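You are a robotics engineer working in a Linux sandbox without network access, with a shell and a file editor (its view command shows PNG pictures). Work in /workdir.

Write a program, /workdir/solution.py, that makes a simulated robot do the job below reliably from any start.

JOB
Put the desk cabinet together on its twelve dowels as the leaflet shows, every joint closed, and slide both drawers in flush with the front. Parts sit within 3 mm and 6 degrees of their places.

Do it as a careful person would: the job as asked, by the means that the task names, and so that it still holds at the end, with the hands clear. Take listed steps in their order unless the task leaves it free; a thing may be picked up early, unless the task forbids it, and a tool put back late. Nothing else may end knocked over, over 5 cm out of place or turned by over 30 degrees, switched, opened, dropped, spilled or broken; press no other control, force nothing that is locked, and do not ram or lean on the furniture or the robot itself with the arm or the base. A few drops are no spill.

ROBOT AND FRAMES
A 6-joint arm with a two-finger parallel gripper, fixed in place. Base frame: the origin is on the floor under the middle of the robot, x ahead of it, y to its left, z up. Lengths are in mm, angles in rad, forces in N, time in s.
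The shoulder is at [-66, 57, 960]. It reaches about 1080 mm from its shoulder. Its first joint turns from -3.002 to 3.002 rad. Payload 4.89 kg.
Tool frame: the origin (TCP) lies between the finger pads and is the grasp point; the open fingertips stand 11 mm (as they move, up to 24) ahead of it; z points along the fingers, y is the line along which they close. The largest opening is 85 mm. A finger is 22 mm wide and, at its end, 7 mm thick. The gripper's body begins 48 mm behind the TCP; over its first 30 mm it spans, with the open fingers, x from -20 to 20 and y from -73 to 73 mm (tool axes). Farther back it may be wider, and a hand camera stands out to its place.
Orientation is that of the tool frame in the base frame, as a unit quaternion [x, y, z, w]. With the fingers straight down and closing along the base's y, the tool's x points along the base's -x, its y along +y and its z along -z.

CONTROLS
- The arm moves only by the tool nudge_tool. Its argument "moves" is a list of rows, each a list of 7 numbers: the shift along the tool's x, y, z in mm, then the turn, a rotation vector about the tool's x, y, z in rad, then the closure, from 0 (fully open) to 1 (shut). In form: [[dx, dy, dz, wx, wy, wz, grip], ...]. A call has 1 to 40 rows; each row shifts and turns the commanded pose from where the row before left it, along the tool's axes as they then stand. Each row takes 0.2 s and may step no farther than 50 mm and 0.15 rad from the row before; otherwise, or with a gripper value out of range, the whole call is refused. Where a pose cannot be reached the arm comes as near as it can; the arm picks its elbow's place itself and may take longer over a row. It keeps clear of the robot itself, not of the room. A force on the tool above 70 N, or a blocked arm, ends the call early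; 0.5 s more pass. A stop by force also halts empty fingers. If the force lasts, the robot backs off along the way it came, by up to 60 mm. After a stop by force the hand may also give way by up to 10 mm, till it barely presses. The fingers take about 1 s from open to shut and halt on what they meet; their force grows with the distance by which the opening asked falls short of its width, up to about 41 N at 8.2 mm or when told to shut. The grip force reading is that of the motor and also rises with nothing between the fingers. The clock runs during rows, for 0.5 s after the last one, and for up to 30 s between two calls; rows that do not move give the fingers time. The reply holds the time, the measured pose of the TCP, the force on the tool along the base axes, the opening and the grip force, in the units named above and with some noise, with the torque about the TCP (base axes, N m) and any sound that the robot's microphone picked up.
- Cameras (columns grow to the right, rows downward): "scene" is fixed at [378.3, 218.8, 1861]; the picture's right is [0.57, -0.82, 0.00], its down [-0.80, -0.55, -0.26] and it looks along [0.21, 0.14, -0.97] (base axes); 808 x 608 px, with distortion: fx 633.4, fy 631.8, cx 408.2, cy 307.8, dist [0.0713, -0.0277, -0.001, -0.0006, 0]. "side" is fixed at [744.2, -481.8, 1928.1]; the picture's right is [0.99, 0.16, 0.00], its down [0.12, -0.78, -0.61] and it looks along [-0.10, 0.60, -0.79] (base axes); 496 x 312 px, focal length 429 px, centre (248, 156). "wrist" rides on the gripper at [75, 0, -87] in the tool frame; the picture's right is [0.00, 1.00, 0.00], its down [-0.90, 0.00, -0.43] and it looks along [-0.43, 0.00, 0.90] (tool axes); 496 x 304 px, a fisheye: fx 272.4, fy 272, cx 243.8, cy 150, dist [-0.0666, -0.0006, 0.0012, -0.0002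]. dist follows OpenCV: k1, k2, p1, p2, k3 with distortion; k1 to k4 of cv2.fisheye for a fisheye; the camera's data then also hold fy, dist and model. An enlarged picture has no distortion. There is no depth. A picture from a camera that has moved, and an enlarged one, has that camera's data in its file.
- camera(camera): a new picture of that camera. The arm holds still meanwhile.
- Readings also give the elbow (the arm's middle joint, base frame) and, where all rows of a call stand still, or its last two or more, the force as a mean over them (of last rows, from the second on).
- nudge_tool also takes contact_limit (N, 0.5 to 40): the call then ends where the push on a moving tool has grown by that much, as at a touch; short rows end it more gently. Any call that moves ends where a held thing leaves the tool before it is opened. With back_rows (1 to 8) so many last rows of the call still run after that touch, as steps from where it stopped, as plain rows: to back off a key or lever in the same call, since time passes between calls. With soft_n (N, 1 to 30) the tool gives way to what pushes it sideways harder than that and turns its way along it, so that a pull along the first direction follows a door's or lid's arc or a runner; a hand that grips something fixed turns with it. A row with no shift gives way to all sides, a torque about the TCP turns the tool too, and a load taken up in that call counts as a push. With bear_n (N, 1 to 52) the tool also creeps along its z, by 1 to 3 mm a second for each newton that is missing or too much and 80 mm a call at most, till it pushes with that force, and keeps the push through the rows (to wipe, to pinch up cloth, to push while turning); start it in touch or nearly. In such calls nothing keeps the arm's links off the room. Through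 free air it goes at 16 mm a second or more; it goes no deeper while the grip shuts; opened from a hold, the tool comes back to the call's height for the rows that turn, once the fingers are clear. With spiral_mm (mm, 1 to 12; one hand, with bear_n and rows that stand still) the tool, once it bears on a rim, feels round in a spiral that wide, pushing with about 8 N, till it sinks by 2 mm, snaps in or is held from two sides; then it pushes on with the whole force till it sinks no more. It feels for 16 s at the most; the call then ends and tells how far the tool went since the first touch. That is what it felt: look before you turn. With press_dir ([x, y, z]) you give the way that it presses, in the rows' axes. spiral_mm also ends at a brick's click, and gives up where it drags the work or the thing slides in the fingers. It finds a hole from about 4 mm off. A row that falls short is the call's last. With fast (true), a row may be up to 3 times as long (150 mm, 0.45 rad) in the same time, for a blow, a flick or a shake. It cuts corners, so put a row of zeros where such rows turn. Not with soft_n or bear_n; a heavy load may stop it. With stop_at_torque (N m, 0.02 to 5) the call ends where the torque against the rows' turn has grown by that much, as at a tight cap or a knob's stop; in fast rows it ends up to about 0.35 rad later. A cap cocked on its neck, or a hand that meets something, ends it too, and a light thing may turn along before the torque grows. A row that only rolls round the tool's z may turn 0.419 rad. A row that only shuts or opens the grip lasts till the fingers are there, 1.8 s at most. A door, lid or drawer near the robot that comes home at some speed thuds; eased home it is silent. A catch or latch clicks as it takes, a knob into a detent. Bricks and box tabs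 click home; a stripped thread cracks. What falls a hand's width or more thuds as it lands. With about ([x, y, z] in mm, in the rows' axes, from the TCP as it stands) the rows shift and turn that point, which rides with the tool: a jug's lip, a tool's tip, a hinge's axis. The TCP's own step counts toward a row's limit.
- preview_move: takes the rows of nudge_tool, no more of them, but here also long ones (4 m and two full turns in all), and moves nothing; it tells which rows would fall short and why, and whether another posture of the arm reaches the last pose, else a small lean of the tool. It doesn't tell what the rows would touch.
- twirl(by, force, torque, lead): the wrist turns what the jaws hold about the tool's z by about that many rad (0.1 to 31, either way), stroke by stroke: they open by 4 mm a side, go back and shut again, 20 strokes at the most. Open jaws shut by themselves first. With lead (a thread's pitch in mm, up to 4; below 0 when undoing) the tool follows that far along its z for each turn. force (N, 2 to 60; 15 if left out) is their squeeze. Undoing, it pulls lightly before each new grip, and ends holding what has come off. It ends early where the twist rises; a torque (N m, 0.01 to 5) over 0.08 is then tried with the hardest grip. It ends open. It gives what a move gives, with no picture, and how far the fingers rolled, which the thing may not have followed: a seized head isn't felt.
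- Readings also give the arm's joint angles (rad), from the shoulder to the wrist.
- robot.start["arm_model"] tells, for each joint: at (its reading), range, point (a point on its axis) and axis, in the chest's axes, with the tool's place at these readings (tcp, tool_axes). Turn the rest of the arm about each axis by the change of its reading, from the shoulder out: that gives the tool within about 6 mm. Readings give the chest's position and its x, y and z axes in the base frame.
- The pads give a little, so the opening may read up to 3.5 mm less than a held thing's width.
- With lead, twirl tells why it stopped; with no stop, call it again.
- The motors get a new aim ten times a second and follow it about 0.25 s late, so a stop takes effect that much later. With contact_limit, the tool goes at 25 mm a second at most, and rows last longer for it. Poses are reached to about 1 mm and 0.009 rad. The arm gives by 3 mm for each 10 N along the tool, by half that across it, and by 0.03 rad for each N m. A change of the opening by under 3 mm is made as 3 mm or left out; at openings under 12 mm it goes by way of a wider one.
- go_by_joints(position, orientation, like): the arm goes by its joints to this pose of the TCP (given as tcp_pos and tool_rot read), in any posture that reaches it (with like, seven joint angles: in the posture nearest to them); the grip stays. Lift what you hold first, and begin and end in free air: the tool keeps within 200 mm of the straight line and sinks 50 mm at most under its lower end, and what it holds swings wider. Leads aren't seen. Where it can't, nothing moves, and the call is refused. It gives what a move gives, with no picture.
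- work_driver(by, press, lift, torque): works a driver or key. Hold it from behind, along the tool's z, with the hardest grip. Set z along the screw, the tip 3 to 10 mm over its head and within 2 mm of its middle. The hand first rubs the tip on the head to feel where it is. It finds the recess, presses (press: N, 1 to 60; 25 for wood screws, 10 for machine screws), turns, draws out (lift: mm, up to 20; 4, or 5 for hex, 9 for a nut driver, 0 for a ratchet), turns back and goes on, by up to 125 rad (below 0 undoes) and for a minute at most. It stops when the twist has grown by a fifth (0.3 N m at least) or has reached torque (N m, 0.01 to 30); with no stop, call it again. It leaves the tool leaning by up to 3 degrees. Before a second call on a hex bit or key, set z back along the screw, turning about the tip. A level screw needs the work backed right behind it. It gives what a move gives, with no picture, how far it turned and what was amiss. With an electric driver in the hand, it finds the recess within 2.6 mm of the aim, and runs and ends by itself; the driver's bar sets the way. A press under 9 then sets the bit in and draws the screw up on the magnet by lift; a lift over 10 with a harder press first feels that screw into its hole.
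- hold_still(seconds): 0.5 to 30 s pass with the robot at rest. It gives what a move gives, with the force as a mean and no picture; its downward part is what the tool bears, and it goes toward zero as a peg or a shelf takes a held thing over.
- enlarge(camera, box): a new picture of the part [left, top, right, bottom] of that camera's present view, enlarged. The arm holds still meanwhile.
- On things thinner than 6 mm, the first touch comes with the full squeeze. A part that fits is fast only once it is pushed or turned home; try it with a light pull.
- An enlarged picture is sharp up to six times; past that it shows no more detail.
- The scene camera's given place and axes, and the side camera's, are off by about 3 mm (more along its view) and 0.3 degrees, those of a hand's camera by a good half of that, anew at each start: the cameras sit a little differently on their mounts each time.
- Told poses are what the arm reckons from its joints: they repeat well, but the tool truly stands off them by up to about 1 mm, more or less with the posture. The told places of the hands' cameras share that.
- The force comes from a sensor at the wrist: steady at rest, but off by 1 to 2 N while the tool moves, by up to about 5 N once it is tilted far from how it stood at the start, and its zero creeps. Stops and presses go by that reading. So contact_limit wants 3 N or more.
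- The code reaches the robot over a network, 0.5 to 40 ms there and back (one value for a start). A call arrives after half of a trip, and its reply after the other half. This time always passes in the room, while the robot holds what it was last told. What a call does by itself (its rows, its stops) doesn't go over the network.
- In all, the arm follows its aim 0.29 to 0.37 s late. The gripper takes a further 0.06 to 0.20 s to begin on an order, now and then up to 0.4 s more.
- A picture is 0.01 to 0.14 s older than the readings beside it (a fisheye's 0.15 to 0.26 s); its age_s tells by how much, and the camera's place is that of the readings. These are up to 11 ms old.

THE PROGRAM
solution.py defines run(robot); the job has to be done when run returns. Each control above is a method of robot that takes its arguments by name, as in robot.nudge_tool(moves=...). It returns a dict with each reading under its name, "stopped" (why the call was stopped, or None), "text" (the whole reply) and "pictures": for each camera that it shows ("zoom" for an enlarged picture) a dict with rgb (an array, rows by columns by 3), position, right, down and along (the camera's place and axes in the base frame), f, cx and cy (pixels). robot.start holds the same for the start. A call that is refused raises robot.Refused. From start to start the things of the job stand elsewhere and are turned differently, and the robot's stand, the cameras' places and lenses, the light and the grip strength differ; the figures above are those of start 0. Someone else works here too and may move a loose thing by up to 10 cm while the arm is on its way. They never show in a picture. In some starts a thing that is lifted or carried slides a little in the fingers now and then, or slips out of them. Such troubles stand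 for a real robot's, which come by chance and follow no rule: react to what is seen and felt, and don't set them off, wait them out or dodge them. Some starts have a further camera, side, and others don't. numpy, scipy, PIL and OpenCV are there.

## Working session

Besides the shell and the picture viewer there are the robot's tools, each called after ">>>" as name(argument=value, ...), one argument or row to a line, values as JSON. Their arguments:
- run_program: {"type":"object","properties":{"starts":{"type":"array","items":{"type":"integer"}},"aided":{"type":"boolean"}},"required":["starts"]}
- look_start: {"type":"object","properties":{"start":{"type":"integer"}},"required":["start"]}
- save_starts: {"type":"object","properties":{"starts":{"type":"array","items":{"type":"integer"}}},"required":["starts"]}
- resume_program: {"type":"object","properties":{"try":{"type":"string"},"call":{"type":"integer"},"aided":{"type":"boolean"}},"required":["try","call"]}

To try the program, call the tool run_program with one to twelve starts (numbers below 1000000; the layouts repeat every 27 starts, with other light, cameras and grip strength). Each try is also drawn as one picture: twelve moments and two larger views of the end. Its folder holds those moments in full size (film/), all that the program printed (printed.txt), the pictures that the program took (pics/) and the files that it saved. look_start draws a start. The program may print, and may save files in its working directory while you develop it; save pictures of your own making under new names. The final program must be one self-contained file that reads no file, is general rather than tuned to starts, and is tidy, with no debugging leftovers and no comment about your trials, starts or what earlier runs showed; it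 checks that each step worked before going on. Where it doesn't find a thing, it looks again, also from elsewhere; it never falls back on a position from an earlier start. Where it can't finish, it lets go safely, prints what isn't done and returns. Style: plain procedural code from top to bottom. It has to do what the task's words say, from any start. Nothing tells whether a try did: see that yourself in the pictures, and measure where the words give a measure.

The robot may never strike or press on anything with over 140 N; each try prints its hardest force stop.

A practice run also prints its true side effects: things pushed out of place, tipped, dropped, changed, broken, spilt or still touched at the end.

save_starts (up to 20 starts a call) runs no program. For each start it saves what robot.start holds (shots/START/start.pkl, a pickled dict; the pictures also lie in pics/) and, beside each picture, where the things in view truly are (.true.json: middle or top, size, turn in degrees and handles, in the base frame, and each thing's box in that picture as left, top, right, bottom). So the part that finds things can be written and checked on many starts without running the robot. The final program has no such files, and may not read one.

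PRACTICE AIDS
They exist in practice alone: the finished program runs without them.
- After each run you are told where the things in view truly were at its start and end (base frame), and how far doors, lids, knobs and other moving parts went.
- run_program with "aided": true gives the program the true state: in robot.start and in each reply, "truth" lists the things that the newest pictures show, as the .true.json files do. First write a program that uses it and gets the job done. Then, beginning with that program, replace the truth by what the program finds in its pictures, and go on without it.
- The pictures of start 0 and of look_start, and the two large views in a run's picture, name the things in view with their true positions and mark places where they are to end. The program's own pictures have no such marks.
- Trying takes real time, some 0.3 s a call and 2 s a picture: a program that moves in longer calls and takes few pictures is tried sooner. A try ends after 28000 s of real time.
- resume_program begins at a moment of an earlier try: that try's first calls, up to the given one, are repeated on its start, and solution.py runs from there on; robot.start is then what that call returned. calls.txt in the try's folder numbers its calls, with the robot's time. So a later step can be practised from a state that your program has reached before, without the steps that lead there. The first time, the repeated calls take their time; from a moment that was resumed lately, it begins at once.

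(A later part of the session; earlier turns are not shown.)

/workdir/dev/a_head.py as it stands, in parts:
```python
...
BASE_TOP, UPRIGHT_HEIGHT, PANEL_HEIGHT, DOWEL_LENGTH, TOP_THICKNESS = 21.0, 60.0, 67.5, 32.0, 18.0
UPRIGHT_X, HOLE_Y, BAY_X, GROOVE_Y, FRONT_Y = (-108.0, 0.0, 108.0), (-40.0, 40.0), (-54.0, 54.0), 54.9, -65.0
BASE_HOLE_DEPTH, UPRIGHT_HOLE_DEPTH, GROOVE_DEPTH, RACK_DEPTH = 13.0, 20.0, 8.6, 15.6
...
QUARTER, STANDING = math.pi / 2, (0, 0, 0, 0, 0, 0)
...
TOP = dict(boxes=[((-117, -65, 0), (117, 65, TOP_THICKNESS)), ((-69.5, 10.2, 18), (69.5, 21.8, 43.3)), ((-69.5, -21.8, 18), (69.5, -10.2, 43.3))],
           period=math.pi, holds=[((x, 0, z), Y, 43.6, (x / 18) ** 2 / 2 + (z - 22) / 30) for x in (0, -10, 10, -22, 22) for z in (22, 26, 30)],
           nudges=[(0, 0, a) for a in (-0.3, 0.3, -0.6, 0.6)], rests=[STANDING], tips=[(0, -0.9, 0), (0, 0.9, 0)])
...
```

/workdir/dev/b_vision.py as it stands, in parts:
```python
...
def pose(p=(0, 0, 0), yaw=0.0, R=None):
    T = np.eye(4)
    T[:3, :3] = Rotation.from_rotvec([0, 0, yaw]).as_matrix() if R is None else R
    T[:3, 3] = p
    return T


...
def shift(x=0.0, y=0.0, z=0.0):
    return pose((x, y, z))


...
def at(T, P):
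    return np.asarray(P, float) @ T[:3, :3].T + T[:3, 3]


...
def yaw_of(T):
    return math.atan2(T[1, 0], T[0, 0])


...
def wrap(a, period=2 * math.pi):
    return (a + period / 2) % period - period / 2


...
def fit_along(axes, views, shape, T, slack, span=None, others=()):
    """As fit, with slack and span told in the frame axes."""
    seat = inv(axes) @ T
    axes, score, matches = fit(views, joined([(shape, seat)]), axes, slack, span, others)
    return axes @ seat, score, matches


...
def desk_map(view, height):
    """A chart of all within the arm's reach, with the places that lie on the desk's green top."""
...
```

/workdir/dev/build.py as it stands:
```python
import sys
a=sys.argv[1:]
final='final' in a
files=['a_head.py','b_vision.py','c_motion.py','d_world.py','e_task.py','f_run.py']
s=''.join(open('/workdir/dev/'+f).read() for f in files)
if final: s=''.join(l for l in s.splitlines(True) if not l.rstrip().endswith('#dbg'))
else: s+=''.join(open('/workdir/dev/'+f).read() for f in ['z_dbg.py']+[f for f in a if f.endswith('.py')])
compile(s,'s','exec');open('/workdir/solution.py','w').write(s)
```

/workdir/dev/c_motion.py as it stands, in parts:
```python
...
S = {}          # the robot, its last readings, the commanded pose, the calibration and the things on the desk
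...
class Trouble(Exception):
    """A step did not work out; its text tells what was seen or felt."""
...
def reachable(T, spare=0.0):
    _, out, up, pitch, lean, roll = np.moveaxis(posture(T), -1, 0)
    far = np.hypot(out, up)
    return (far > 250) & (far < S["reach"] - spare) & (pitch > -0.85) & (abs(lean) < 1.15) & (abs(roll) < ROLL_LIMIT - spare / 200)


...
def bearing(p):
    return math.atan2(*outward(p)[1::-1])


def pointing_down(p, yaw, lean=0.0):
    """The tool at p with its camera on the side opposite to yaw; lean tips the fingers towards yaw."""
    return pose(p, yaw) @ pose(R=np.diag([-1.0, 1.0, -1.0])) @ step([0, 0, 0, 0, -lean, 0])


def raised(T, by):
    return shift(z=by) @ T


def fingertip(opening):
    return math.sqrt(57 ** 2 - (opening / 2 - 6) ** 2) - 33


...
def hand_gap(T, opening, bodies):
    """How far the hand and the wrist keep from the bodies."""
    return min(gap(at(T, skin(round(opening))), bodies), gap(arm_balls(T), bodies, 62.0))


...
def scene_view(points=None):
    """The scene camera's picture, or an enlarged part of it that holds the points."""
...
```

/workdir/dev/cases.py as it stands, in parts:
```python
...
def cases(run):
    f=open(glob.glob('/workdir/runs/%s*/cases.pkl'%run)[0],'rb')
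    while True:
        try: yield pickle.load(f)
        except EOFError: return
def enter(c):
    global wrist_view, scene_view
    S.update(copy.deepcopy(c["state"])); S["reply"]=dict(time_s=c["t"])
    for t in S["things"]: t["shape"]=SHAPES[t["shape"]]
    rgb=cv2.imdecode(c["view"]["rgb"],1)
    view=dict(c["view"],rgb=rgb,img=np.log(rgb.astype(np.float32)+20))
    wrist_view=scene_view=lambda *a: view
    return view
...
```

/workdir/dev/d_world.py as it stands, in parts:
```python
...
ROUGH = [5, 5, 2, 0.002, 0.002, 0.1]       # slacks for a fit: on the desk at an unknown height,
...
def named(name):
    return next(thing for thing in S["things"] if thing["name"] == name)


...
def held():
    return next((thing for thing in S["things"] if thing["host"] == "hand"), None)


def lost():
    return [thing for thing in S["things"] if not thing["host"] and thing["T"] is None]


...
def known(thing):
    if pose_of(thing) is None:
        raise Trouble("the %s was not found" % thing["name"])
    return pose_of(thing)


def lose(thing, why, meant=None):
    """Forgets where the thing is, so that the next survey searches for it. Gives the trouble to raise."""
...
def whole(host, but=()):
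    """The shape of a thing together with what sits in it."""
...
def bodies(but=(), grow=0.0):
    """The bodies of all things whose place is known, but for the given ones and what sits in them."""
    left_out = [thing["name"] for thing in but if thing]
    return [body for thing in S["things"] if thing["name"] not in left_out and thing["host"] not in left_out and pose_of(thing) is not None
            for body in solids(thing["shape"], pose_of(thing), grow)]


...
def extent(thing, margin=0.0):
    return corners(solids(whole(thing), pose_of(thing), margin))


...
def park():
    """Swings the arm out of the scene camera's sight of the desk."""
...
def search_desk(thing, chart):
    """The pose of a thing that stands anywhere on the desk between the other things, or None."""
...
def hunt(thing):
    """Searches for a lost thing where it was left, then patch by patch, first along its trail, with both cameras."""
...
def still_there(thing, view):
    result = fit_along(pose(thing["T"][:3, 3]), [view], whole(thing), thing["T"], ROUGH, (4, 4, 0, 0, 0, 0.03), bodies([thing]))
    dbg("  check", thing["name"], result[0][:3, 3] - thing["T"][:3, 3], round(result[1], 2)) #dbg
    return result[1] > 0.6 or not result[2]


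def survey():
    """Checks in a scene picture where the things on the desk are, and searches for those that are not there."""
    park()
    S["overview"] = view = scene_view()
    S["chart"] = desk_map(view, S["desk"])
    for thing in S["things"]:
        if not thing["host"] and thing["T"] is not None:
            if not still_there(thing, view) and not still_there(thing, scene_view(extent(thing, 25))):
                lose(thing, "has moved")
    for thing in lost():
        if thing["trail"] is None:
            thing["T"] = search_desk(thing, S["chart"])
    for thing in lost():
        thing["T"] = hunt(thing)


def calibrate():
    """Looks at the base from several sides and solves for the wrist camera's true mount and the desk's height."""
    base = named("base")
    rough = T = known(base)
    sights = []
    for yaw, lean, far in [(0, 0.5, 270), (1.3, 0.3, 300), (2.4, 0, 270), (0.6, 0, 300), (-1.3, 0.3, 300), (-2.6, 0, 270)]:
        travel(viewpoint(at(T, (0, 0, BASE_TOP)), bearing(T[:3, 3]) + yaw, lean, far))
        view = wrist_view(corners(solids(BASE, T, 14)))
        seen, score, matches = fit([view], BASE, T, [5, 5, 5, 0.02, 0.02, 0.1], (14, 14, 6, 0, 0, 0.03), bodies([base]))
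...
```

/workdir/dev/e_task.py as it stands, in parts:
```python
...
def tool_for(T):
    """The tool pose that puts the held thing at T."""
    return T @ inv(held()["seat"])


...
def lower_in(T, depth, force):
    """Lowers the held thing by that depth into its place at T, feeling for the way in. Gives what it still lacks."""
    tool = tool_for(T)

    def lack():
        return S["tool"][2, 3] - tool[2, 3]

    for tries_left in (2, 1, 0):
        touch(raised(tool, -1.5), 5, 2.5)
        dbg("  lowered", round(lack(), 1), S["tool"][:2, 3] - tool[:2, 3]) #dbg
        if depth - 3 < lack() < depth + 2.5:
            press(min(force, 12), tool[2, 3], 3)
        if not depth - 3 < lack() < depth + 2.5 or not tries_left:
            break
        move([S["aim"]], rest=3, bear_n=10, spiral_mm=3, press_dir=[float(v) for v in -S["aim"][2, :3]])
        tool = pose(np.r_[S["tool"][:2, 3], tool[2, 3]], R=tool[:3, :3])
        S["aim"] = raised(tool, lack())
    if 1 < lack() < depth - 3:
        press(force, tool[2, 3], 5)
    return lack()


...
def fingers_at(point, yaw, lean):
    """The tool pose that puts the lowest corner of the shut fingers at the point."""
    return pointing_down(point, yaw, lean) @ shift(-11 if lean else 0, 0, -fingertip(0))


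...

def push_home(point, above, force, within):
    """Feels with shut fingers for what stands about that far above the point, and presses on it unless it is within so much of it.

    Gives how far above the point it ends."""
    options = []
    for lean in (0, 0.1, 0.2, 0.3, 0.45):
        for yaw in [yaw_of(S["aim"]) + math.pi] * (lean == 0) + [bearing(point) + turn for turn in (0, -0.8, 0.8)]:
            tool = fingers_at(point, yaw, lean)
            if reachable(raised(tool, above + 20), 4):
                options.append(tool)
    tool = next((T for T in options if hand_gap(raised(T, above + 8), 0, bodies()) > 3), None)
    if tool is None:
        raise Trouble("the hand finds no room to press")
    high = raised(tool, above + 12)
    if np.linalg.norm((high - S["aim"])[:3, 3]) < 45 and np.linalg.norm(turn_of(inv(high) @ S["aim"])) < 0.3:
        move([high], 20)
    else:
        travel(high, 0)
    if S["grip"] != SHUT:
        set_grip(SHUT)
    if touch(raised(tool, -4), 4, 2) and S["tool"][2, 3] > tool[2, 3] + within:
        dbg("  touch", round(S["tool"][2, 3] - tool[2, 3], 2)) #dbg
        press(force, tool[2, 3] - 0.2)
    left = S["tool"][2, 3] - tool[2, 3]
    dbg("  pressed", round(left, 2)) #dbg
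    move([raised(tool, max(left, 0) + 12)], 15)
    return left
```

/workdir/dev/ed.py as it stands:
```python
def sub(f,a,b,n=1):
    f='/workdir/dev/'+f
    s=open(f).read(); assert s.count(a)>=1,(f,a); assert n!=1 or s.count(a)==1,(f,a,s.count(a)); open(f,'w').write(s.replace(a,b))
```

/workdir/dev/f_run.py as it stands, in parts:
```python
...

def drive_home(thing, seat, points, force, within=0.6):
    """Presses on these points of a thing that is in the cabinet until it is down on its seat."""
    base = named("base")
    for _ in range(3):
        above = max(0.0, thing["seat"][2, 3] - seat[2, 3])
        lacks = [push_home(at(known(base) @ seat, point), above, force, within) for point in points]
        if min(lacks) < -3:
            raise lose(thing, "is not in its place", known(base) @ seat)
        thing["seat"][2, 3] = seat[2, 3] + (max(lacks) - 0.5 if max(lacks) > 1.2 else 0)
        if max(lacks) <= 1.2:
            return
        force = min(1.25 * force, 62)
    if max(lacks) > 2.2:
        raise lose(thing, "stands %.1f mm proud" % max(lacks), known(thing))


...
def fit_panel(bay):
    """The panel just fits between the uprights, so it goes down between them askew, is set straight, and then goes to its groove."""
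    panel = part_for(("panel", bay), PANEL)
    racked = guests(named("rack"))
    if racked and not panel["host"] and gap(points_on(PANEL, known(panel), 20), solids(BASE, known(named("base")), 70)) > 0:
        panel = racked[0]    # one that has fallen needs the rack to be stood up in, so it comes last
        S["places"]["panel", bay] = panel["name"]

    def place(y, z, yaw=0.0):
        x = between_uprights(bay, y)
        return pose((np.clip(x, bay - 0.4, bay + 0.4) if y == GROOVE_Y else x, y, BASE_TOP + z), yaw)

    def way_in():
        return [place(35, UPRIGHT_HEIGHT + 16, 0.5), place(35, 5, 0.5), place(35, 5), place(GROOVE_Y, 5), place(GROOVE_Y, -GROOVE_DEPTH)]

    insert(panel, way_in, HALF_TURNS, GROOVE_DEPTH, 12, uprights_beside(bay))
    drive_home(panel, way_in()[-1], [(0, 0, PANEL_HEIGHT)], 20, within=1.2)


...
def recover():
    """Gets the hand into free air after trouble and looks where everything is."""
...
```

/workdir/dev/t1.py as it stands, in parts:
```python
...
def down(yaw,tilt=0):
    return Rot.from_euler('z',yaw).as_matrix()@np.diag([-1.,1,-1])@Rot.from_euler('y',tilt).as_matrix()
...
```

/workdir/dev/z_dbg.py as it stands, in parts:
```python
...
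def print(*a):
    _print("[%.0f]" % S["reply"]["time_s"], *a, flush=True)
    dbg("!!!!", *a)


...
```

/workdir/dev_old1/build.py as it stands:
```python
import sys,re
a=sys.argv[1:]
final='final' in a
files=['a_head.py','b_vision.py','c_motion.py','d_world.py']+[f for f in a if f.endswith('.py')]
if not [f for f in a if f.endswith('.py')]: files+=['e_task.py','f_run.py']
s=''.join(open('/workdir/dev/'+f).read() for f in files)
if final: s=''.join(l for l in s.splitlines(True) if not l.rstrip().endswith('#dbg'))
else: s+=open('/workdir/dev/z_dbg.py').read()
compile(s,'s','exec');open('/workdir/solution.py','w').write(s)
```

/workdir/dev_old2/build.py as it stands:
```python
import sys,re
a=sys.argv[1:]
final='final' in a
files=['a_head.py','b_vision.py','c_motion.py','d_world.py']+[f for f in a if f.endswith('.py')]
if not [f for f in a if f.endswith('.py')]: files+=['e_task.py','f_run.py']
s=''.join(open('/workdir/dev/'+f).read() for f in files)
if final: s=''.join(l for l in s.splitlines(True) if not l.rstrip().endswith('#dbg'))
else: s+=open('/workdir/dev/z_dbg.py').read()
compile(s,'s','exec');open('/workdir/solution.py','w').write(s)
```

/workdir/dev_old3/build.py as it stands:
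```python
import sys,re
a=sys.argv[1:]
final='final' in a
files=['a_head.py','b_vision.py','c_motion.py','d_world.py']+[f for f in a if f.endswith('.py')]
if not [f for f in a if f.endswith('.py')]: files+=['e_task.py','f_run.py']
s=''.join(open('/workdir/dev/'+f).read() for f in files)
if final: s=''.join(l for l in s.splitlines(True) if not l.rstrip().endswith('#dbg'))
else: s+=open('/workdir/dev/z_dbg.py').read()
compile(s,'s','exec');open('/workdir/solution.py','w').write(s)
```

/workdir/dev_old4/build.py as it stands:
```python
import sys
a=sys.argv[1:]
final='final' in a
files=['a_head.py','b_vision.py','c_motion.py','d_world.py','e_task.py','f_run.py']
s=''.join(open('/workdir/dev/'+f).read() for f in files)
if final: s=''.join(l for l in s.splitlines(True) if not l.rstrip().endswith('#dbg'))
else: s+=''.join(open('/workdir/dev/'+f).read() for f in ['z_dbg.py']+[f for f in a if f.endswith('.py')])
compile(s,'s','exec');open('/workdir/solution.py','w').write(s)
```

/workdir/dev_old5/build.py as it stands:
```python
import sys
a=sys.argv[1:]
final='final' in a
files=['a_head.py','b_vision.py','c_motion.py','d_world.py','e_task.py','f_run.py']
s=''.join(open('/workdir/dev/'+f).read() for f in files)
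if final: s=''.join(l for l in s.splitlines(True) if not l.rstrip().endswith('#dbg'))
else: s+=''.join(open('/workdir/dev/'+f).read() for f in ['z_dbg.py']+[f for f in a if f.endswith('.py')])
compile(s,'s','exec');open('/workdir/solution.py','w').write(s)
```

```bash
cd /workdir; cp -r dev dev_old9; cd dev; python3 - <<'E'
from ed import sub
sub('d_world.py','''    return result[1] > 0.6 or not result[2]
''','''    return result[1] > 0.6 or all(m["shown"] < 0.25 for m in result[2])
''')
s=open('d_world.py').read()
a=s.index('def survey():'); b=s.index('def calibrate():')
s=s[:a]+'''def survey():
    """Searches for the things that are lost, and for those that a scene picture shows to have moved.

    A lost thing may lie on another and hide it, so the others are judged only once it is found."""
    park()
    S["overview"] = view = scene_view()
    S["chart"] = desk_map(view, S["desk"])
    placed = [thing for thing in S["things"] if not thing["host"] and thing["T"] is not None]
    doubtful = [(thing, scene_view(extent(thing, 25))) for thing in placed if not still_there(thing, view)]
    for thing in lost():
        if thing["trail"] is None:
            thing["T"] = search_desk(thing, S["chart"])
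    for thing in lost():
        thing["T"] = hunt(thing)
    moved = [thing for thing, close in doubtful if not still_there(thing, view) and not still_there(thing, close)]
    for thing in moved:
        lose(thing, "has moved")
    for thing in lost() if moved else []:
        thing["T"] = hunt(thing)


'''+s[b:]
open('d_world.py','w').write(s)

sub('e_task.py','''    tool = tool_for(T)

    def lack():
        return S["tool"][2, 3] - tool[2, 3]
''','''    tool = tool_for(T)
    caught = 2.5 if held()["shape"] is TOP else depth - 3    # the top can hang on one dowel while its other end sinks

    def lack():
        return S["tool"][2, 3] - tool[2, 3]
''')
sub('e_task.py','''        if depth - 3 < lack() < depth + 2.5:
            press''','''        if caught < lack() < depth + 2.5:
            press''')
sub('e_task.py','if not depth - 3 < lack() < depth + 2.5 or not tries_left:','if not caught < lack() < depth + 2.5 or not tries_left:')

s=open('e_task.py').read()
a=s.index('def push_home('); b=s.index('    if tool is None:\n        raise Trouble("the hand finds no room to press")')
s=s[:a]+'''def pressing_poses(point, edge):
    """Tool poses that put the shut fingertips on the point, the handiest first.

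    On a thin edge, told by its direction, they lie across it, so that they neither slip off nor get it between them."""
    for lean in (0, 0.1, 0.2, 0.3, 0.45):
        if edge is None:
            yaws = [yaw_of(S["aim"]) + math.pi] * (lean == 0) + [bearing(point) + turn for turn in (0, -0.8, 0.8)]
            yield from (fingers_at(point, yaw, lean) for yaw in yaws)
        else:
            across = bearing(point) + wrap(edge + QUARTER - bearing(point), math.pi)
            yield from (pointing_down(point, across + turn, lean) @ shift(z=-fingertip(0)) for turn in (0, -0.6, 0.6))


def push_home(point, above, force, edge):
    """Feels with shut fingers for what stands about that far above the point, and presses it down. Gives how far above the point it ends."""
    options = (T for T in pressing_poses(point, edge) if reachable(raised(T, above + 20), 4))
    tool = next((T for T in options if hand_gap(raised(T, above + 8), 0, bodies()) > 3), None)
'''+s[b:]
open('e_task.py','w').write(s)
sub('e_task.py','> tool[2, 3] + within:','> tool[2, 3] + (0.6 if edge is None else 1.2):')
sub('f_run.py','force, within=0.6):','force, edge=None):')
sub('f_run.py','above, force, within) for','above, force, edge) for')
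sub('f_run.py','20, within=1.2)','20, edge=yaw_of(known(named("base"))))')
E
cd ..; python3 dev/build.py; cat > /tmp/t.py <<'E'
exec(open('/workdir/dev/cases.py').read())
cs=list(c for c in cases("038_start63") if 940<c["t"]<1150 and c["caller"] in("survey",))
enter(cs[0]); T=named("base")["T"]
view=enter([c for c in cs if c["t"]>1140][0]); named("base")["T"]=T
print(still_there(named("base"),view))
thing=named("base")
r=fit_along(pose(thing["T"][:3, 3]), [view], whole(thing), thing["T"], ROUGH, (4, 4, 0, 0, 0, 0.03), bodies([thing])); print([m["shown"] for m in r[2]])
E
python3 /tmp/t.py
```

```text
[1148]   check base [-0.2  0.8  0. ] 0.81
[1148] True
[1148] !!!! True
[1148] [np.float64(0.1397288842544317)]
[1148] !!!! [np.float64(0.1397288842544317)]
```

```bash
cd /workdir; cat > dev/t_touch.py <<'E'


_fit_panel, _fit_top, _straight_down = fit_panel, fit_top, straight_down
OFF = [0, 0, 0]
OFFS = [(-2, 0, 0), (2.2, 0, 0), (0, 1.2, 0.012), (1.5, -1, 0.012), (-1.6, 0, 0), (0, 0, 0)]


def fit_panel(bay):
    _fit_panel(bay)
    T = known(named("base"))
    rng = np.random.default_rng(int(bay) + 100)
    got = []
    for k in range(45):
        got.append(push_home(at(T, (bay + rng.uniform(-8, 8), GROOVE_Y + rng.uniform(-2, 2), BASE_TOP - GROOVE_DEPTH + PANEL_HEIGHT)), 0, 20, yaw_of(T)))
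    print("TEST touches", len(got), "min %.2f max %.2f" % (min(got), max(got)))


def straight_down(seat, depth):
    if held() and held()["shape"] is TOP:
        seat = pose((OFF[0], OFF[1], 0), OFF[2]) @ seat
    return _straight_down(seat, depth)


def fit_top():
    while OFFS:
        OFF[:] = OFFS.pop(0)
        print("TEST top off by", OFF)
        _fit_top()
        if OFFS:
            lose(named("top"), "TEST", known(named("top")))
            recover()
E
python3 dev/build.py t_touch.py
```

```text
(no output)
```

>>> run_program(
  starts=[63,65],
)

```text
start 63: the program ran to its end; ended at 2155 s after 1234 calls; force stops 0; side effects: none; picture: runs/039_start63/film.png
truly, at the start (base frame, mm): cabinet base middle [648.0, 381.0, 750.0], turned 107.0 degrees; beech dowel middle [440.0, 621.0, 762.0], turned -39.0 degrees; beech dowel middle [471.0, 596.0, 762.0], turned -39.0 degrees; beech dowel middle [502.0, 571.0, 762.0], turned -39.0 degrees; beech dowel middle [533.0, 546.0, 762.0], turned -39.0 degrees; beech dowel middle [465.0, 653.0, 762.0], turned -39.0 degrees; beech dowel middle [496.0, 628.0, 762.0], turned -39.0 degrees; beech dowel middle [527.0, 603.0, 762.0], turned -39.0 degrees; beech dowel middle [558.0, 577.0, 762.0], turned -39.0 degrees; beech dowel middle [490.0, 684.0, 762.0], turned -39.0 degrees; beech dowel middle [521.0, 659.0, 762.0], turned -39.0 degrees; beech dowel middle [552.0, 634.0, 762.0], turned -39.0 degrees; beech dowel middle [584.0, 609.0, 762.0], turned -39.0 degrees; cabinet upright middle [753.0, 246.0, 770.0], turned -52.0 degrees; cabinet upright middle [769.0, 195.0, 770.0], turned -48.0 degrees; cabinet upright middle [904.0, 456.0, 770.0], turned 101.0 degrees
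truly, at the end (base frame, mm): cabinet base middle [640.0, 367.0, 750.0], turned 116.0 degrees; cabinet upright middle [687.0, 270.0, 791.0], turned -64.0 degrees; cabinet upright middle [640.0, 366.0, 791.0], turned -65.0 degrees; cabinet upright middle [592.0, 464.0, 791.0], turned 116.0 degrees; thin back panel middle [612.0, 293.0, 786.0], turned -64.0 degrees; yellow drawer middle [680.0, 325.0, 790.0], turned 115.0 degrees; thin back panel middle [567.0, 391.0, 786.0], turned 116.0 degrees; teal drawer middle [633.0, 424.0, 790.0], turned 116.0 degrees; cabinet top middle [640.0, 366.0, 843.0], turned -64.0 degrees
[603] TEST touches 45 min -0.04 max 0.36
[834] TEST touches 45 min -0.04 max 0.46
[1183] TEST top off by [-2, 0, 0]
[1367] top: the top stands 11.7 mm proud
[1390] TEST top off by [2.2, 0, 0]
[1568] top: the top stands 11.5 mm proud
[1590] TEST top off by [0, 1.2, 0.012]
[1676] TEST top off by [1.5, -1, 0.012]
[1740] TEST top off by [-1.6, 0, 0]
[1804] TEST top off by [0, 0, 0]
[2155] The cabinet is together and both drawers are in.

start 65: the program ran to its end; ended at 1632 s after 983 calls; force stops 0; side effects: none; picture: runs/039_start65/film.png
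truly, at the start (base frame, mm): cabinet base middle [641.0, 354.0, 750.0], turned 64.0 degrees; beech dowel middle [316.0, 454.0, 762.0], turned -31.0 degrees; beech dowel middle [351.0, 434.0, 762.0], turned -31.0 degrees; beech dowel middle [385.0, 414.0, 762.0], turned -31.0 degrees; beech dowel middle [419.0, 393.0, 762.0], turned -31.0 degrees; beech dowel middle [336.0, 489.0, 762.0], turned -31.0 degrees; beech dowel middle [371.0, 468.0, 762.0], turned -31.0 degrees; beech dowel middle [405.0, 448.0, 762.0], turned -31.0 degrees; beech dowel middle [440.0, 428.0, 762.0], turned -31.0 degrees; beech dowel middle [357.0, 523.0, 762.0], turned -31.0 degrees; beech dowel middle [391.0, 503.0, 762.0], turned -31.0 degrees; beech dowel middle [426.0, 482.0, 762.0], turned -31.0 degrees; beech dowel middle [460.0, 462.0, 762.0], turned -31.0 degrees; cabinet upright middle [704.0, 145.0, 770.0], turned 3.0 degrees; cabinet upright middle [761.0, 51.0, 770.0], turned -45.0 degrees; cabinet upright middle [837.0, -81.0, 770.0], turned 74.0 degrees
truly, at the end (base frame, mm): cabinet base middle [640.0, 354.0, 750.0], turned 64.0 degrees; cabinet upright middle [640.0, 354.0, 791.0], turned -117.0 degrees; cabinet upright middle [592.0, 257.0, 791.0], turned -116.0 degrees; cabinet upright middle [687.0, 451.0, 791.0], turned 64.0 degrees; thin back panel middle [565.0, 331.0, 786.0], turned 64.0 degrees; yellow drawer middle [632.0, 297.0, 790.0], turned 64.0 degrees; thin back panel middle [615.0, 427.0, 786.0], turned 64.0 degrees; teal drawer middle [680.0, 395.0, 790.0], turned 64.0 degrees; cabinet top middle [639.0, 354.0, 843.0], turned -117.0 degrees; dowel block middle [388.0, 458.0, 749.0], turned -31.0 degrees
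[539] TEST touches 45 min -0.08 max 0.42
[761] TEST touches 45 min -0.08 max 0.32
[938] TEST top off by [-2, 0, 0]
[1018] TEST top off by [2.2, 0, 0]
[1088] TEST top off by [0, 1.2, 0.012]
[1161] TEST top off by [1.5, -1, 0.012]
[1221] TEST top off by [-1.6, 0, 0]
[1365] TEST top off by [0, 0, 0]
[1632] The cabinet is together and both drawers are in.
```

```bash
cd /workdir; for s in 63 65; do awk '/=== step 20/,/=== step 21/' runs/039_start$s/log.txt | grep -v "check \|level \|inspected\|gripped\|look top" | sed -E 's/mv .*bear_n.*\} p/SPIRAL p/' | uniq | cut -c1-240 | head -150; done
```

```text
[1183] === step 20 top () real 1528 cpu 25
[1183] !!!! TEST top off by [-2, 0, 0]
[1183] pick top lean 30 room 7.4 [-32.9   0.   44.9]  
[1191] pick top lean 40 room 8.4 [-14.    0.   46.7]  
[1208]   in hand top [-0.7 -0.5 -0.1] [-0.1 -3.7  1.4] 0.83
[1208]   in hand top [-0.8 -0.5 -0.1] [-0.2 -3.7  1.4] 0.83
[1208]   in hand top [-0.8 -0.5 -0.1] [-0.2 -3.8  1.4] 0.83
[1208]   look base [-0.6  1.1 -0.4] -4 0.82
[1208]   look base [-0.6  1.  -0.4] -5 0.82
[1214]   lowered 12.1 [0.1 0.2]
[1216]        press 11.61 [-0.3  1.4  5. ]
[1218]        press 11.51 [-2.1  1.2 12.2]
[1236]      SPIRAL p [643.2 353.3 874.3] F [-0.5  3.3  3.1] M [-0.05, -0.31, 0.32] w 44.0 the tool went since the first touch: [0.4, 0.5, -4.8]
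[1237]   lowered 6.9 [-0.7  0.4]
[1239]        press 6.91 [0.9 1.9 7.3]
[1240]        press 6.91 [ 0.3  2.6 11. ]
[1259]      SPIRAL p [644.  351.6 875. ] F [-0.8  6.4  3.7] M [0.06, -0.22, 0.46] w 44.0 the tool went since the first touch: [2.0, -1.8, 0.5]
[1260]   lowered 7.5 [-0.4 -0.1]
[1262]        press 7.51 [0.7 2.3 6.8]
[1264]        press 7.51 [-2.   2.4 13.7]
[1266]        press 7.51 [ 1.2  2.1 11.4]
[1268]        press 7.41 [-2.7  2.4 23.1]
[1269]   in hand top [-0.3 -0.1 -0.5] [-1.4 30.2 -4.7] 0.87
[1269]   in hand top [-0.3 -0.1 -0.5] [-1.4 30.6 -4.7] 0.87
[1281]   touch 12.06
[1283]        press 12.06 [-3.5  2.1 22.2]
[1285]        press 11.76 [-2.   2.1 37.5]
[1286]        press 11.56 [-2.7  1.8 41.6]
[1287]        press 11.56 [-2.2  1.7 39.4]
[1288]   pressed 11.86
[1297]   touch 1.86
[1299]        press 1.76 [-1.9 -0.6 21.8]
[1301]        press 1.56 [-3.3  1.9 39.4]
[1302]        press 1.56 [-3.   2.  39.3]
[1303]   pressed 1.76
[1311]   touch 12.16
[1313]        press 12.06 [-1.8  0.7 21.3]
[1315]        press 11.56 [-2.   3.4 42.6]
[1316]        press 11.26 [-1.4  2.1 48.3]
[1317]        press 11.16 [-1.9  1.6 50.6]
[1319]   pressed 11.66
[1327]   touch 1.46
[1329]        press 1.46 [ 0.4  1.6 21.1]
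[1331]        press 1.26 [-3.8  1.6 43.2]
[1333]        press 1.16 [-2.8 -0.2 49. ]
[1334]   pressed 1.46
[1342]   touch 12.06
[1344]        press 12.06 [-1.8  1.2 21.8]
[1346]        press 11.46 [-3.6  1.4 45. ]
[1348]        press 10.96 [-2.3  4.  57.8]
[1349]        press 10.86 [-3.   3.9 61.8]
[1350]   pressed 11.66
[1359]   touch 1.36
[1361]        press 1.36 [-2.9  3.1 21.6]
[1363]        press 1.16 [-4.7  1.6 43.5]
[1365]        press 1.46 [-4.7  0.6 61.1]
[1366]   pressed 1.46
[1367] !!!! top: the top stands 11.7 mm proud
[1390] !!!! TEST top off by [2.2, 0, 0]
[1390] pick top lean 3 room 8.4 [ 0.   0.  43.8]  
[1405]   in hand top [-0.1 -0.5  0.2] [-5.3  0.1  3.2] 0.87
[1405]   in hand top [-0.1 -0.5  0.2] [-5.2  0.6  3.2] 0.87
[1405]   look base [ 0.8 -0.2 -0.4] -10 0.34
[1405]   look base [ 4.6 -1.   0.2] -60 0.7
[1405]   look base [ 4.8 -0.8  0.1] -59 0.7
[1411]   lowered 12.4 [0.  0.2]
[1413]        press 12.12 [1.3 1.1 5.7]
[1415]        press 11.82 [ 0.8 -0.6 11.4]
[1416]        press 11.82 [ 1.  -0.7 11.8]
[1434]      SPIRAL p [640.2 370.5 871.8] F [-0.6 -0.5  2.5] M [0.12, -0.12, 0.02] w 44.0 the tool went since the first touch: [2.2, 1.6, -4.7]
[1435]   lowered 7.1 [ 0.  -0.2]
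[1437]        press 7.12 [0.8 0.6 4.9]
[1439]        press 7.02 [-1.1 -1.2 11.8]
[1457]      SPIRAL p [640.  365.9 871.3] F [-4.4 -1.3  5.8] M [0.26, 0.0, -0.28] w 44.0 the tool went since the first touch: [-0.6, -4.2, -0.4]
[1458]   lowered 6.1 [-0.2  0. ]
[1460]        press 6.22 [1.1 1.  5.1]
[1462]        press 6.22 [ 1.6  0.2 10.7]
[1465]        press 6.22 [0.4 1.2 8.7]
[1467]        press 6.12 [-1.9 -1.1 19.2]
[1469]        press 6.12 [-0.6  1.1 22.1]
[1470]   in hand top [ 1.2  0.  -0. ] [ 11.1 -55.9   1.1] 0.74
[1470]   in hand top [ 0.9  0.  -0.7] [ 12.6 -71.    0.8] 0.89
[1481]   touch 1.76
[1483]        press 1.66 [-1.5 -0.8 22.2]
[1485]        press 1.46 [-2.4 -0.5 40.3]
[1486]        press 1.46 [-2.3 -0.4 40.3]
[1487]   pressed 1.66
[1494]   touch 13.56
[1496]        press 13.56 [-2.6 -1.  20.9]
[1498]        press 12.06 [ 0.5 -1.4 36.3]
[1499]        press 11.76 [ 0.6 -2.1 41.4]
[1500]        press 11.56 [ 1.7 -1.2 37.4]
[1502]        press 11.36 [-1.1 -0.9 40.9]
[1503]   pressed 11.56
[1511]   touch 1.86
[1514]        press 1.76 [-0.9 -1.1 21.7]
[1516]        press 1.56 [-0.9 -1.6 44.5]
[1517]        press 1.36 [ 0.3 -1.1 47.6]
[1518]   pressed 1.56
[1526]   touch 12.06
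[1528]        press 11.96 [-0.7 -1.8 21.2]
[1530]        press 11.46 [-1.4 -0.3 40.2]
[1531]        press 11.16 [-0.4 -0.9 49. ]
[1532]        press 11.06 [-0.6 -0.5 50. ]
[1534]   pressed 11.76
[1542]   touch 1.76
[1544]        press 1.66 [-1.6 -0.9 22. ]
[1546]        press 1.66 [-2.3 -0.9 42.2]
[1548]        press 1.36 [ 0.2  0.6 61.9]
[1549]        press 1.36 [ 0.3  0.5 61.3]
[1551]   pressed 1.66
[1558]   touch 12.06
[1561]        press 12.06 [-0.8 -1.8 21.1]
[1563]        press 11.56 [-1.1  0.  40.7]
[1564]        press 10.66 [-0.7  0.9 60.8]
[1566]        press 10.56 [-1.6  0.5 62.8]
[1567]   pressed 11.46
[1568] !!!! top: the top stands 11.5 mm proud
[1590] !!!! TEST top off by [0, 1.2, 0.012]
[1590] pick top lean 3 room 8.4 [ 0.   0.  43.8]  
[1606]   in hand top [ 0.  -0.5  0.1] [-1.3  1.6  3.7] 0.86
[1606]   in hand top [ 0.  -0.5  0.1] [-1.4  1.9  3.7] 0.87
[1606]   look base [0.7 0.  0.5] 15 0.69
[1606]   look base [0.7 0.1 0.6] 15 0.69
[1606]   look base [0.7 0.1 0.5] 15 0.69
[1612]   lowered 11.5 [ 0.2 -0.3]
[1614]        press 9.43 [ 0.6 -0.7  2.9]
[1616]        press 6.93 [ 0.5 -0.2  4.5]
[1617]        press 6.13 [ 1.4 -0.9  8.9]
[1619]        press 5.93 [ 0.7 -2.1 13.1]
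[1629]      SPIRAL p [640.6 367.9 864.6] F [-0.5  1.2 -1.4] M [-0.05, -0.08, 0.01] w 44.0 the tool went since the first touch: [2.0, 1.1, -6.2] / stopped in row 4: it sank and bears again, or is held from two sides; the commanded pose is no
[1630]   lowered -0.2 [-0.1  0.2]
[1640]   touch 0.86
[1642]        press 0.66 [ 0.   2.2 21.1]
[1644]        press 0.56 [-2.4  0.6 39.9]
[1645]   pressed 0.46
[1653]   pressed 0.06
[1676] !!!! TEST top off by [1.5, -1, 0.012]
[1676] pick top lean 0 room 8.4 [ 0.   0.  43.8]  
[1692]   in hand top [-0.2 -0.5  0.2] [ 0.9  0.8 -1. ] 0.87
[1692]   in hand top [-0.2 -0.5  0.2] [ 0.9  1.5 -1. ] 0.87
[1692]   look base [ 0.3 -0.3  0.5] -8 0.74
[1698]   lowered 0.2 [ 0.1 -0.4]
[1709]   pressed 0.16
[1717]   pressed 0.26
[1740] !!!! TEST top off by [-1.6, 0, 0]
[1740] pick top lean 0 room 8.4 [ 0.   0.  43.8]  
[1756]   in hand top [-0.1 -0.5  0.4] [3.1 0.1 3.6] 0.86
[1756]   in hand top [-0.1 -0.5  0.5] [3.  1.1 3.6] 0.86
[1756]   look base [-0.1  0.3  0.2] 3 0.76
[938] === step 20 top () real 888 cpu 23
[938] !!!! TEST top off by [-2, 0, 0]
[938] pick top lean 0 room 8.4 [ 0.   0.  43.8]  
[956]   in hand top [-0.1 -0.6  0.6] [-3.4 -3.2 -0. ] 0.79
[956]   in hand top [-0.1 -0.6  0.7] [-3.4 -1.9 -0.1] 0.79
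[956]   in hand top [-0.1 -0.6  0.7] [-3.4 -1.8 -0.1] 0.79
[956]   look base [-0.9  0.1  0.2] -2 0.86
[962]   lowered 11.4 [0.  0.1]
[964]        press 11.14 [0.  0.5 5.6]
[966]        press 11.04 [0.1 1.2 9.9]
[976]      SPIRAL p [641.4 352.9 865.2] F [-0.6 -0.4 -3.2] M [0.29, -0.31, 0.01] w 44.2 the tool went since the first touch: [1.8, -1.0, -11.4] / stopped in row 4: it sank and bears again, or is held from two sides; the commanded pose is no
[977]   lowered -0.4 [0.1 0.3]
[987]   pressed 0.12
[994]   pressed 0.02
[1018] !!!! TEST top off by [2.2, 0, 0]
[1018] pick top lean 0 room 8.4 [ 0.   0.  43.8]  
[1032]   in hand top [-0.4 -0.6  0.5] [-1.2 -0.7  2.1] 0.8
[1032]   in hand top [-0.4 -0.6  0.6] [-1.2  0.8  2. ] 0.8
[1032]   in hand top [-0.4 -0.6  0.6] [-1.2  1.2  2. ] 0.8
[1032]   look base [-0.4 -1.2  0.7] -7 0.79
[1038]   lowered 9.5 [ 0.1 -0.3]
[1040]        press 6.8 [ 1.  -0.1  1.8]
[1042]        press 4.0 [ 1.5 -0.5  1.4]
[1044]        press 2.1 [ 1.9 -0.2  4.1]
[1045]        press -0.1 [-0.6 -1.5  5.2]
[1056]   pressed 0.02
[1064]   pressed 0.12
[1088] !!!! TEST top off by [0, 1.2, 0.012]
[1088] pick top lean 0 room 8.4 [ 0.   0.  43.8]  
[1102]   in hand top [-0.2 -0.6  0.5] [ 0.3 -1.7 -0.4] 0.79
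[1102]   in hand top [-0.2 -0.6  0.6] [ 0.3 -0.5 -0.4] 0.79
[1102]   in hand top [-0.2 -0.6  0.6] [ 0.3 -0.4 -0.4] 0.79
[1102]   look base [-0.   0.7  0.8] 2 0.8
[1107]   lowered 11.4 [0.6 0.2]
[1109]        press 11.1 [0.7 0.  5.9]
[1111]        press 10.9 [1.6 0.  9.5]
[1113]        press 10.9 [ 1.6 -0.6 11.8]
[1119]      SPIRAL p [640.8 353.9 864.5] F [ 0.2  0.2 -2.4] M [0.01, -0.12, -0.01] w 44.2 the tool went since the first touch: [1.6, -1.1, -11.5] / stopped in row 4: it sank and bears again, or is held from two sides; the commanded pose is 
[1120]   lowered -0.4 [0.1 0. ]
[1130]   pressed 0.02
[1137]   pressed 0.02
[1161] !!!! TEST top off by [1.5, -1, 0.012]
[1161] pick top lean 0 room 8.4 [ 0.   0.  43.8]  
[1175]   in hand top [-0.1 -0.6  0.4] [-1.3 -1.1 -0.1] 0.79
[1175]   in hand top [-0.1 -0.6  0.5] [-1.3 -0.2 -0.2] 0.79
[1175]   in hand top [-0.2 -0.6  0.5] [-1.4  0.3 -0.2] 0.79
[1175]   look base [-0.3 -0.3  0.6] 1 0.75
[1181]   lowered -0.5 [ 0.1 -0.3]
[1190]   pressed 0.02
[1197]   pressed 0.02
[1221] !!!! TEST top off by [-1.6, 0, 0]
[1221] pick top lean 0 room 8.4 [ 0.   0.  43.8]  
[1234]   in hand top [-0.2 -0.6  0.4] [-2.1 -1.5 -0.2] 0.79
[1234]   in hand top [-0.2 -0.6  0.5] [-2.1 -0.6 -0.2] 0.8
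[1234]   in hand top [-0.2 -0.6  0.5] [-2.2  0.1 -0.3] 0.8
[1234]   look base [-0.  -0.2  0.5] -1 0.74
[1234]   look base [ 0.  -0.2  0.5] -1 0.74
[1240]   lowered 11.5 [0.5 0.1]
[1242]        press 11.28 [0.4 1.1 6.4]
[1244]        press 11.18 [ 0.2  0.9 10.3]
[1262]      SPIRAL p [638.9 354.1 875.6] F [ 0.8 -0.6  2.8] M [0.0, -0.42, 0.27] w 44.2 the tool went since the first touch: [-0.1, 1.6, -1.1]
[1263]   lowered 10.0 [0.  0.1]
[1265]        press 9.58 [ 1.2 -0.4  4.8]
[1267]        press 9.18 [ 0.6  0.4 10.3]
[1268]        press 9.18 [ 0.5  0.4 10. ]
[1286]      SPIRAL p [639.3 355.9 875.2] F [-1.8 -0.5  4. ] M [-0.08, -0.25, 0.11] w 44.2 the tool went since the first touch: [0.7, 1.4, -0.1]
[1287]   lowered 9.9 [-0.2 -0.3]
[1289]        press 9.98 [-0.6  0.1  4.8]
[1291]        press 9.48 [-2.   0.3 10.1]
[1293]        press 9.38 [-1.7  0.1  9.9]
[1293]   in hand top [-0.1 -0.  -0.2] [ 8.4 -0.1 -2.2] 0.8
[1293]   in hand top [-0.1 -0.  -0.2] [ 8.3 -0.6 -2.2] 0.8
[1293]   in hand top [-0.1 -0.  -0.3] [ 8.3 -0.6 -2.2] 0.8
[1293]   retreat 1 1
[1299]   in hand top [0. 0. 0.] [-0.2  0.3 -0.7] 0.77
[1299]   in hand top [0.  0.  0.1] [-0.2  0.4 -0.7] 0.77
[1299]   look base [ 1.   0.1 -0.8] -6 0.81
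[1305]   lowered 10.6 [0.1 0.5]
[1307]        press 9.15 [0.3 1.2 2.8]
[1309]        press 6.25 [0.3 1.7 3. ]
[1310]        press 5.75 [0.9 2.3 9.4]
[1312]        press 5.65 [ 0.5  2.2 11.4]
[1323]      SPIRAL p [640.2 354.4 864.7] F [-1.3 -1.1 -2.1] M [0.25, -0.01, 0.1] w 44.2 the tool went since the first touch: [0.3, 1.2, -6.3] / stopped in row 4: it sank and bears again, or is held from two sides; the commanded pose is now 
[1324]   lowered -0.7 [ 0.1 -0.1]
[1334]   pressed 0.02
[1341]   pressed 0.12
[1365] !!!! TEST top off by [0, 0, 0]
[1365] pick top lean 0 room 8.4 [ 0.   0.  43.8]  
[1379]   in hand top [-0.4 -0.6  0.4] [-3.3 -1.6  1.1] 0.78
[1379]   in hand top [-0.4 -0.6  0.5] [-3.3 -0.4  1.1] 0.78
[1379]   in hand top [-0.4 -0.6  0.5] [-3.3 -0.1  1.1] 0.78
[1379]   look base [-1.1 -0.3  0.3] -3 0.82
[1385]   lowered -0.5 [ 0.2 -0. ]
[1393]   pressed 0.02
[1401]   pressed 0.12
[1402] === step 21 drawer (-54.0,) real 1690 cpu 37
```

```bash
cd /workdir && ls && wc -l dev/[a-f]_*.py
```

```text
dev
dev_old1
dev_old2
dev_old3
dev_old4
dev_old5
dev_old6
dev_old7
dev_old8
dev_old9
mont.py
pics
runs
shots
show.py
sol_033.py
solution.py
start0
    88 dev/a_head.py
   385 dev/b_vision.py
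   303 dev/c_motion.py
   512 dev/d_world.py
   697 dev/e_task.py
   342 dev/f_run.py
  2327 total
```

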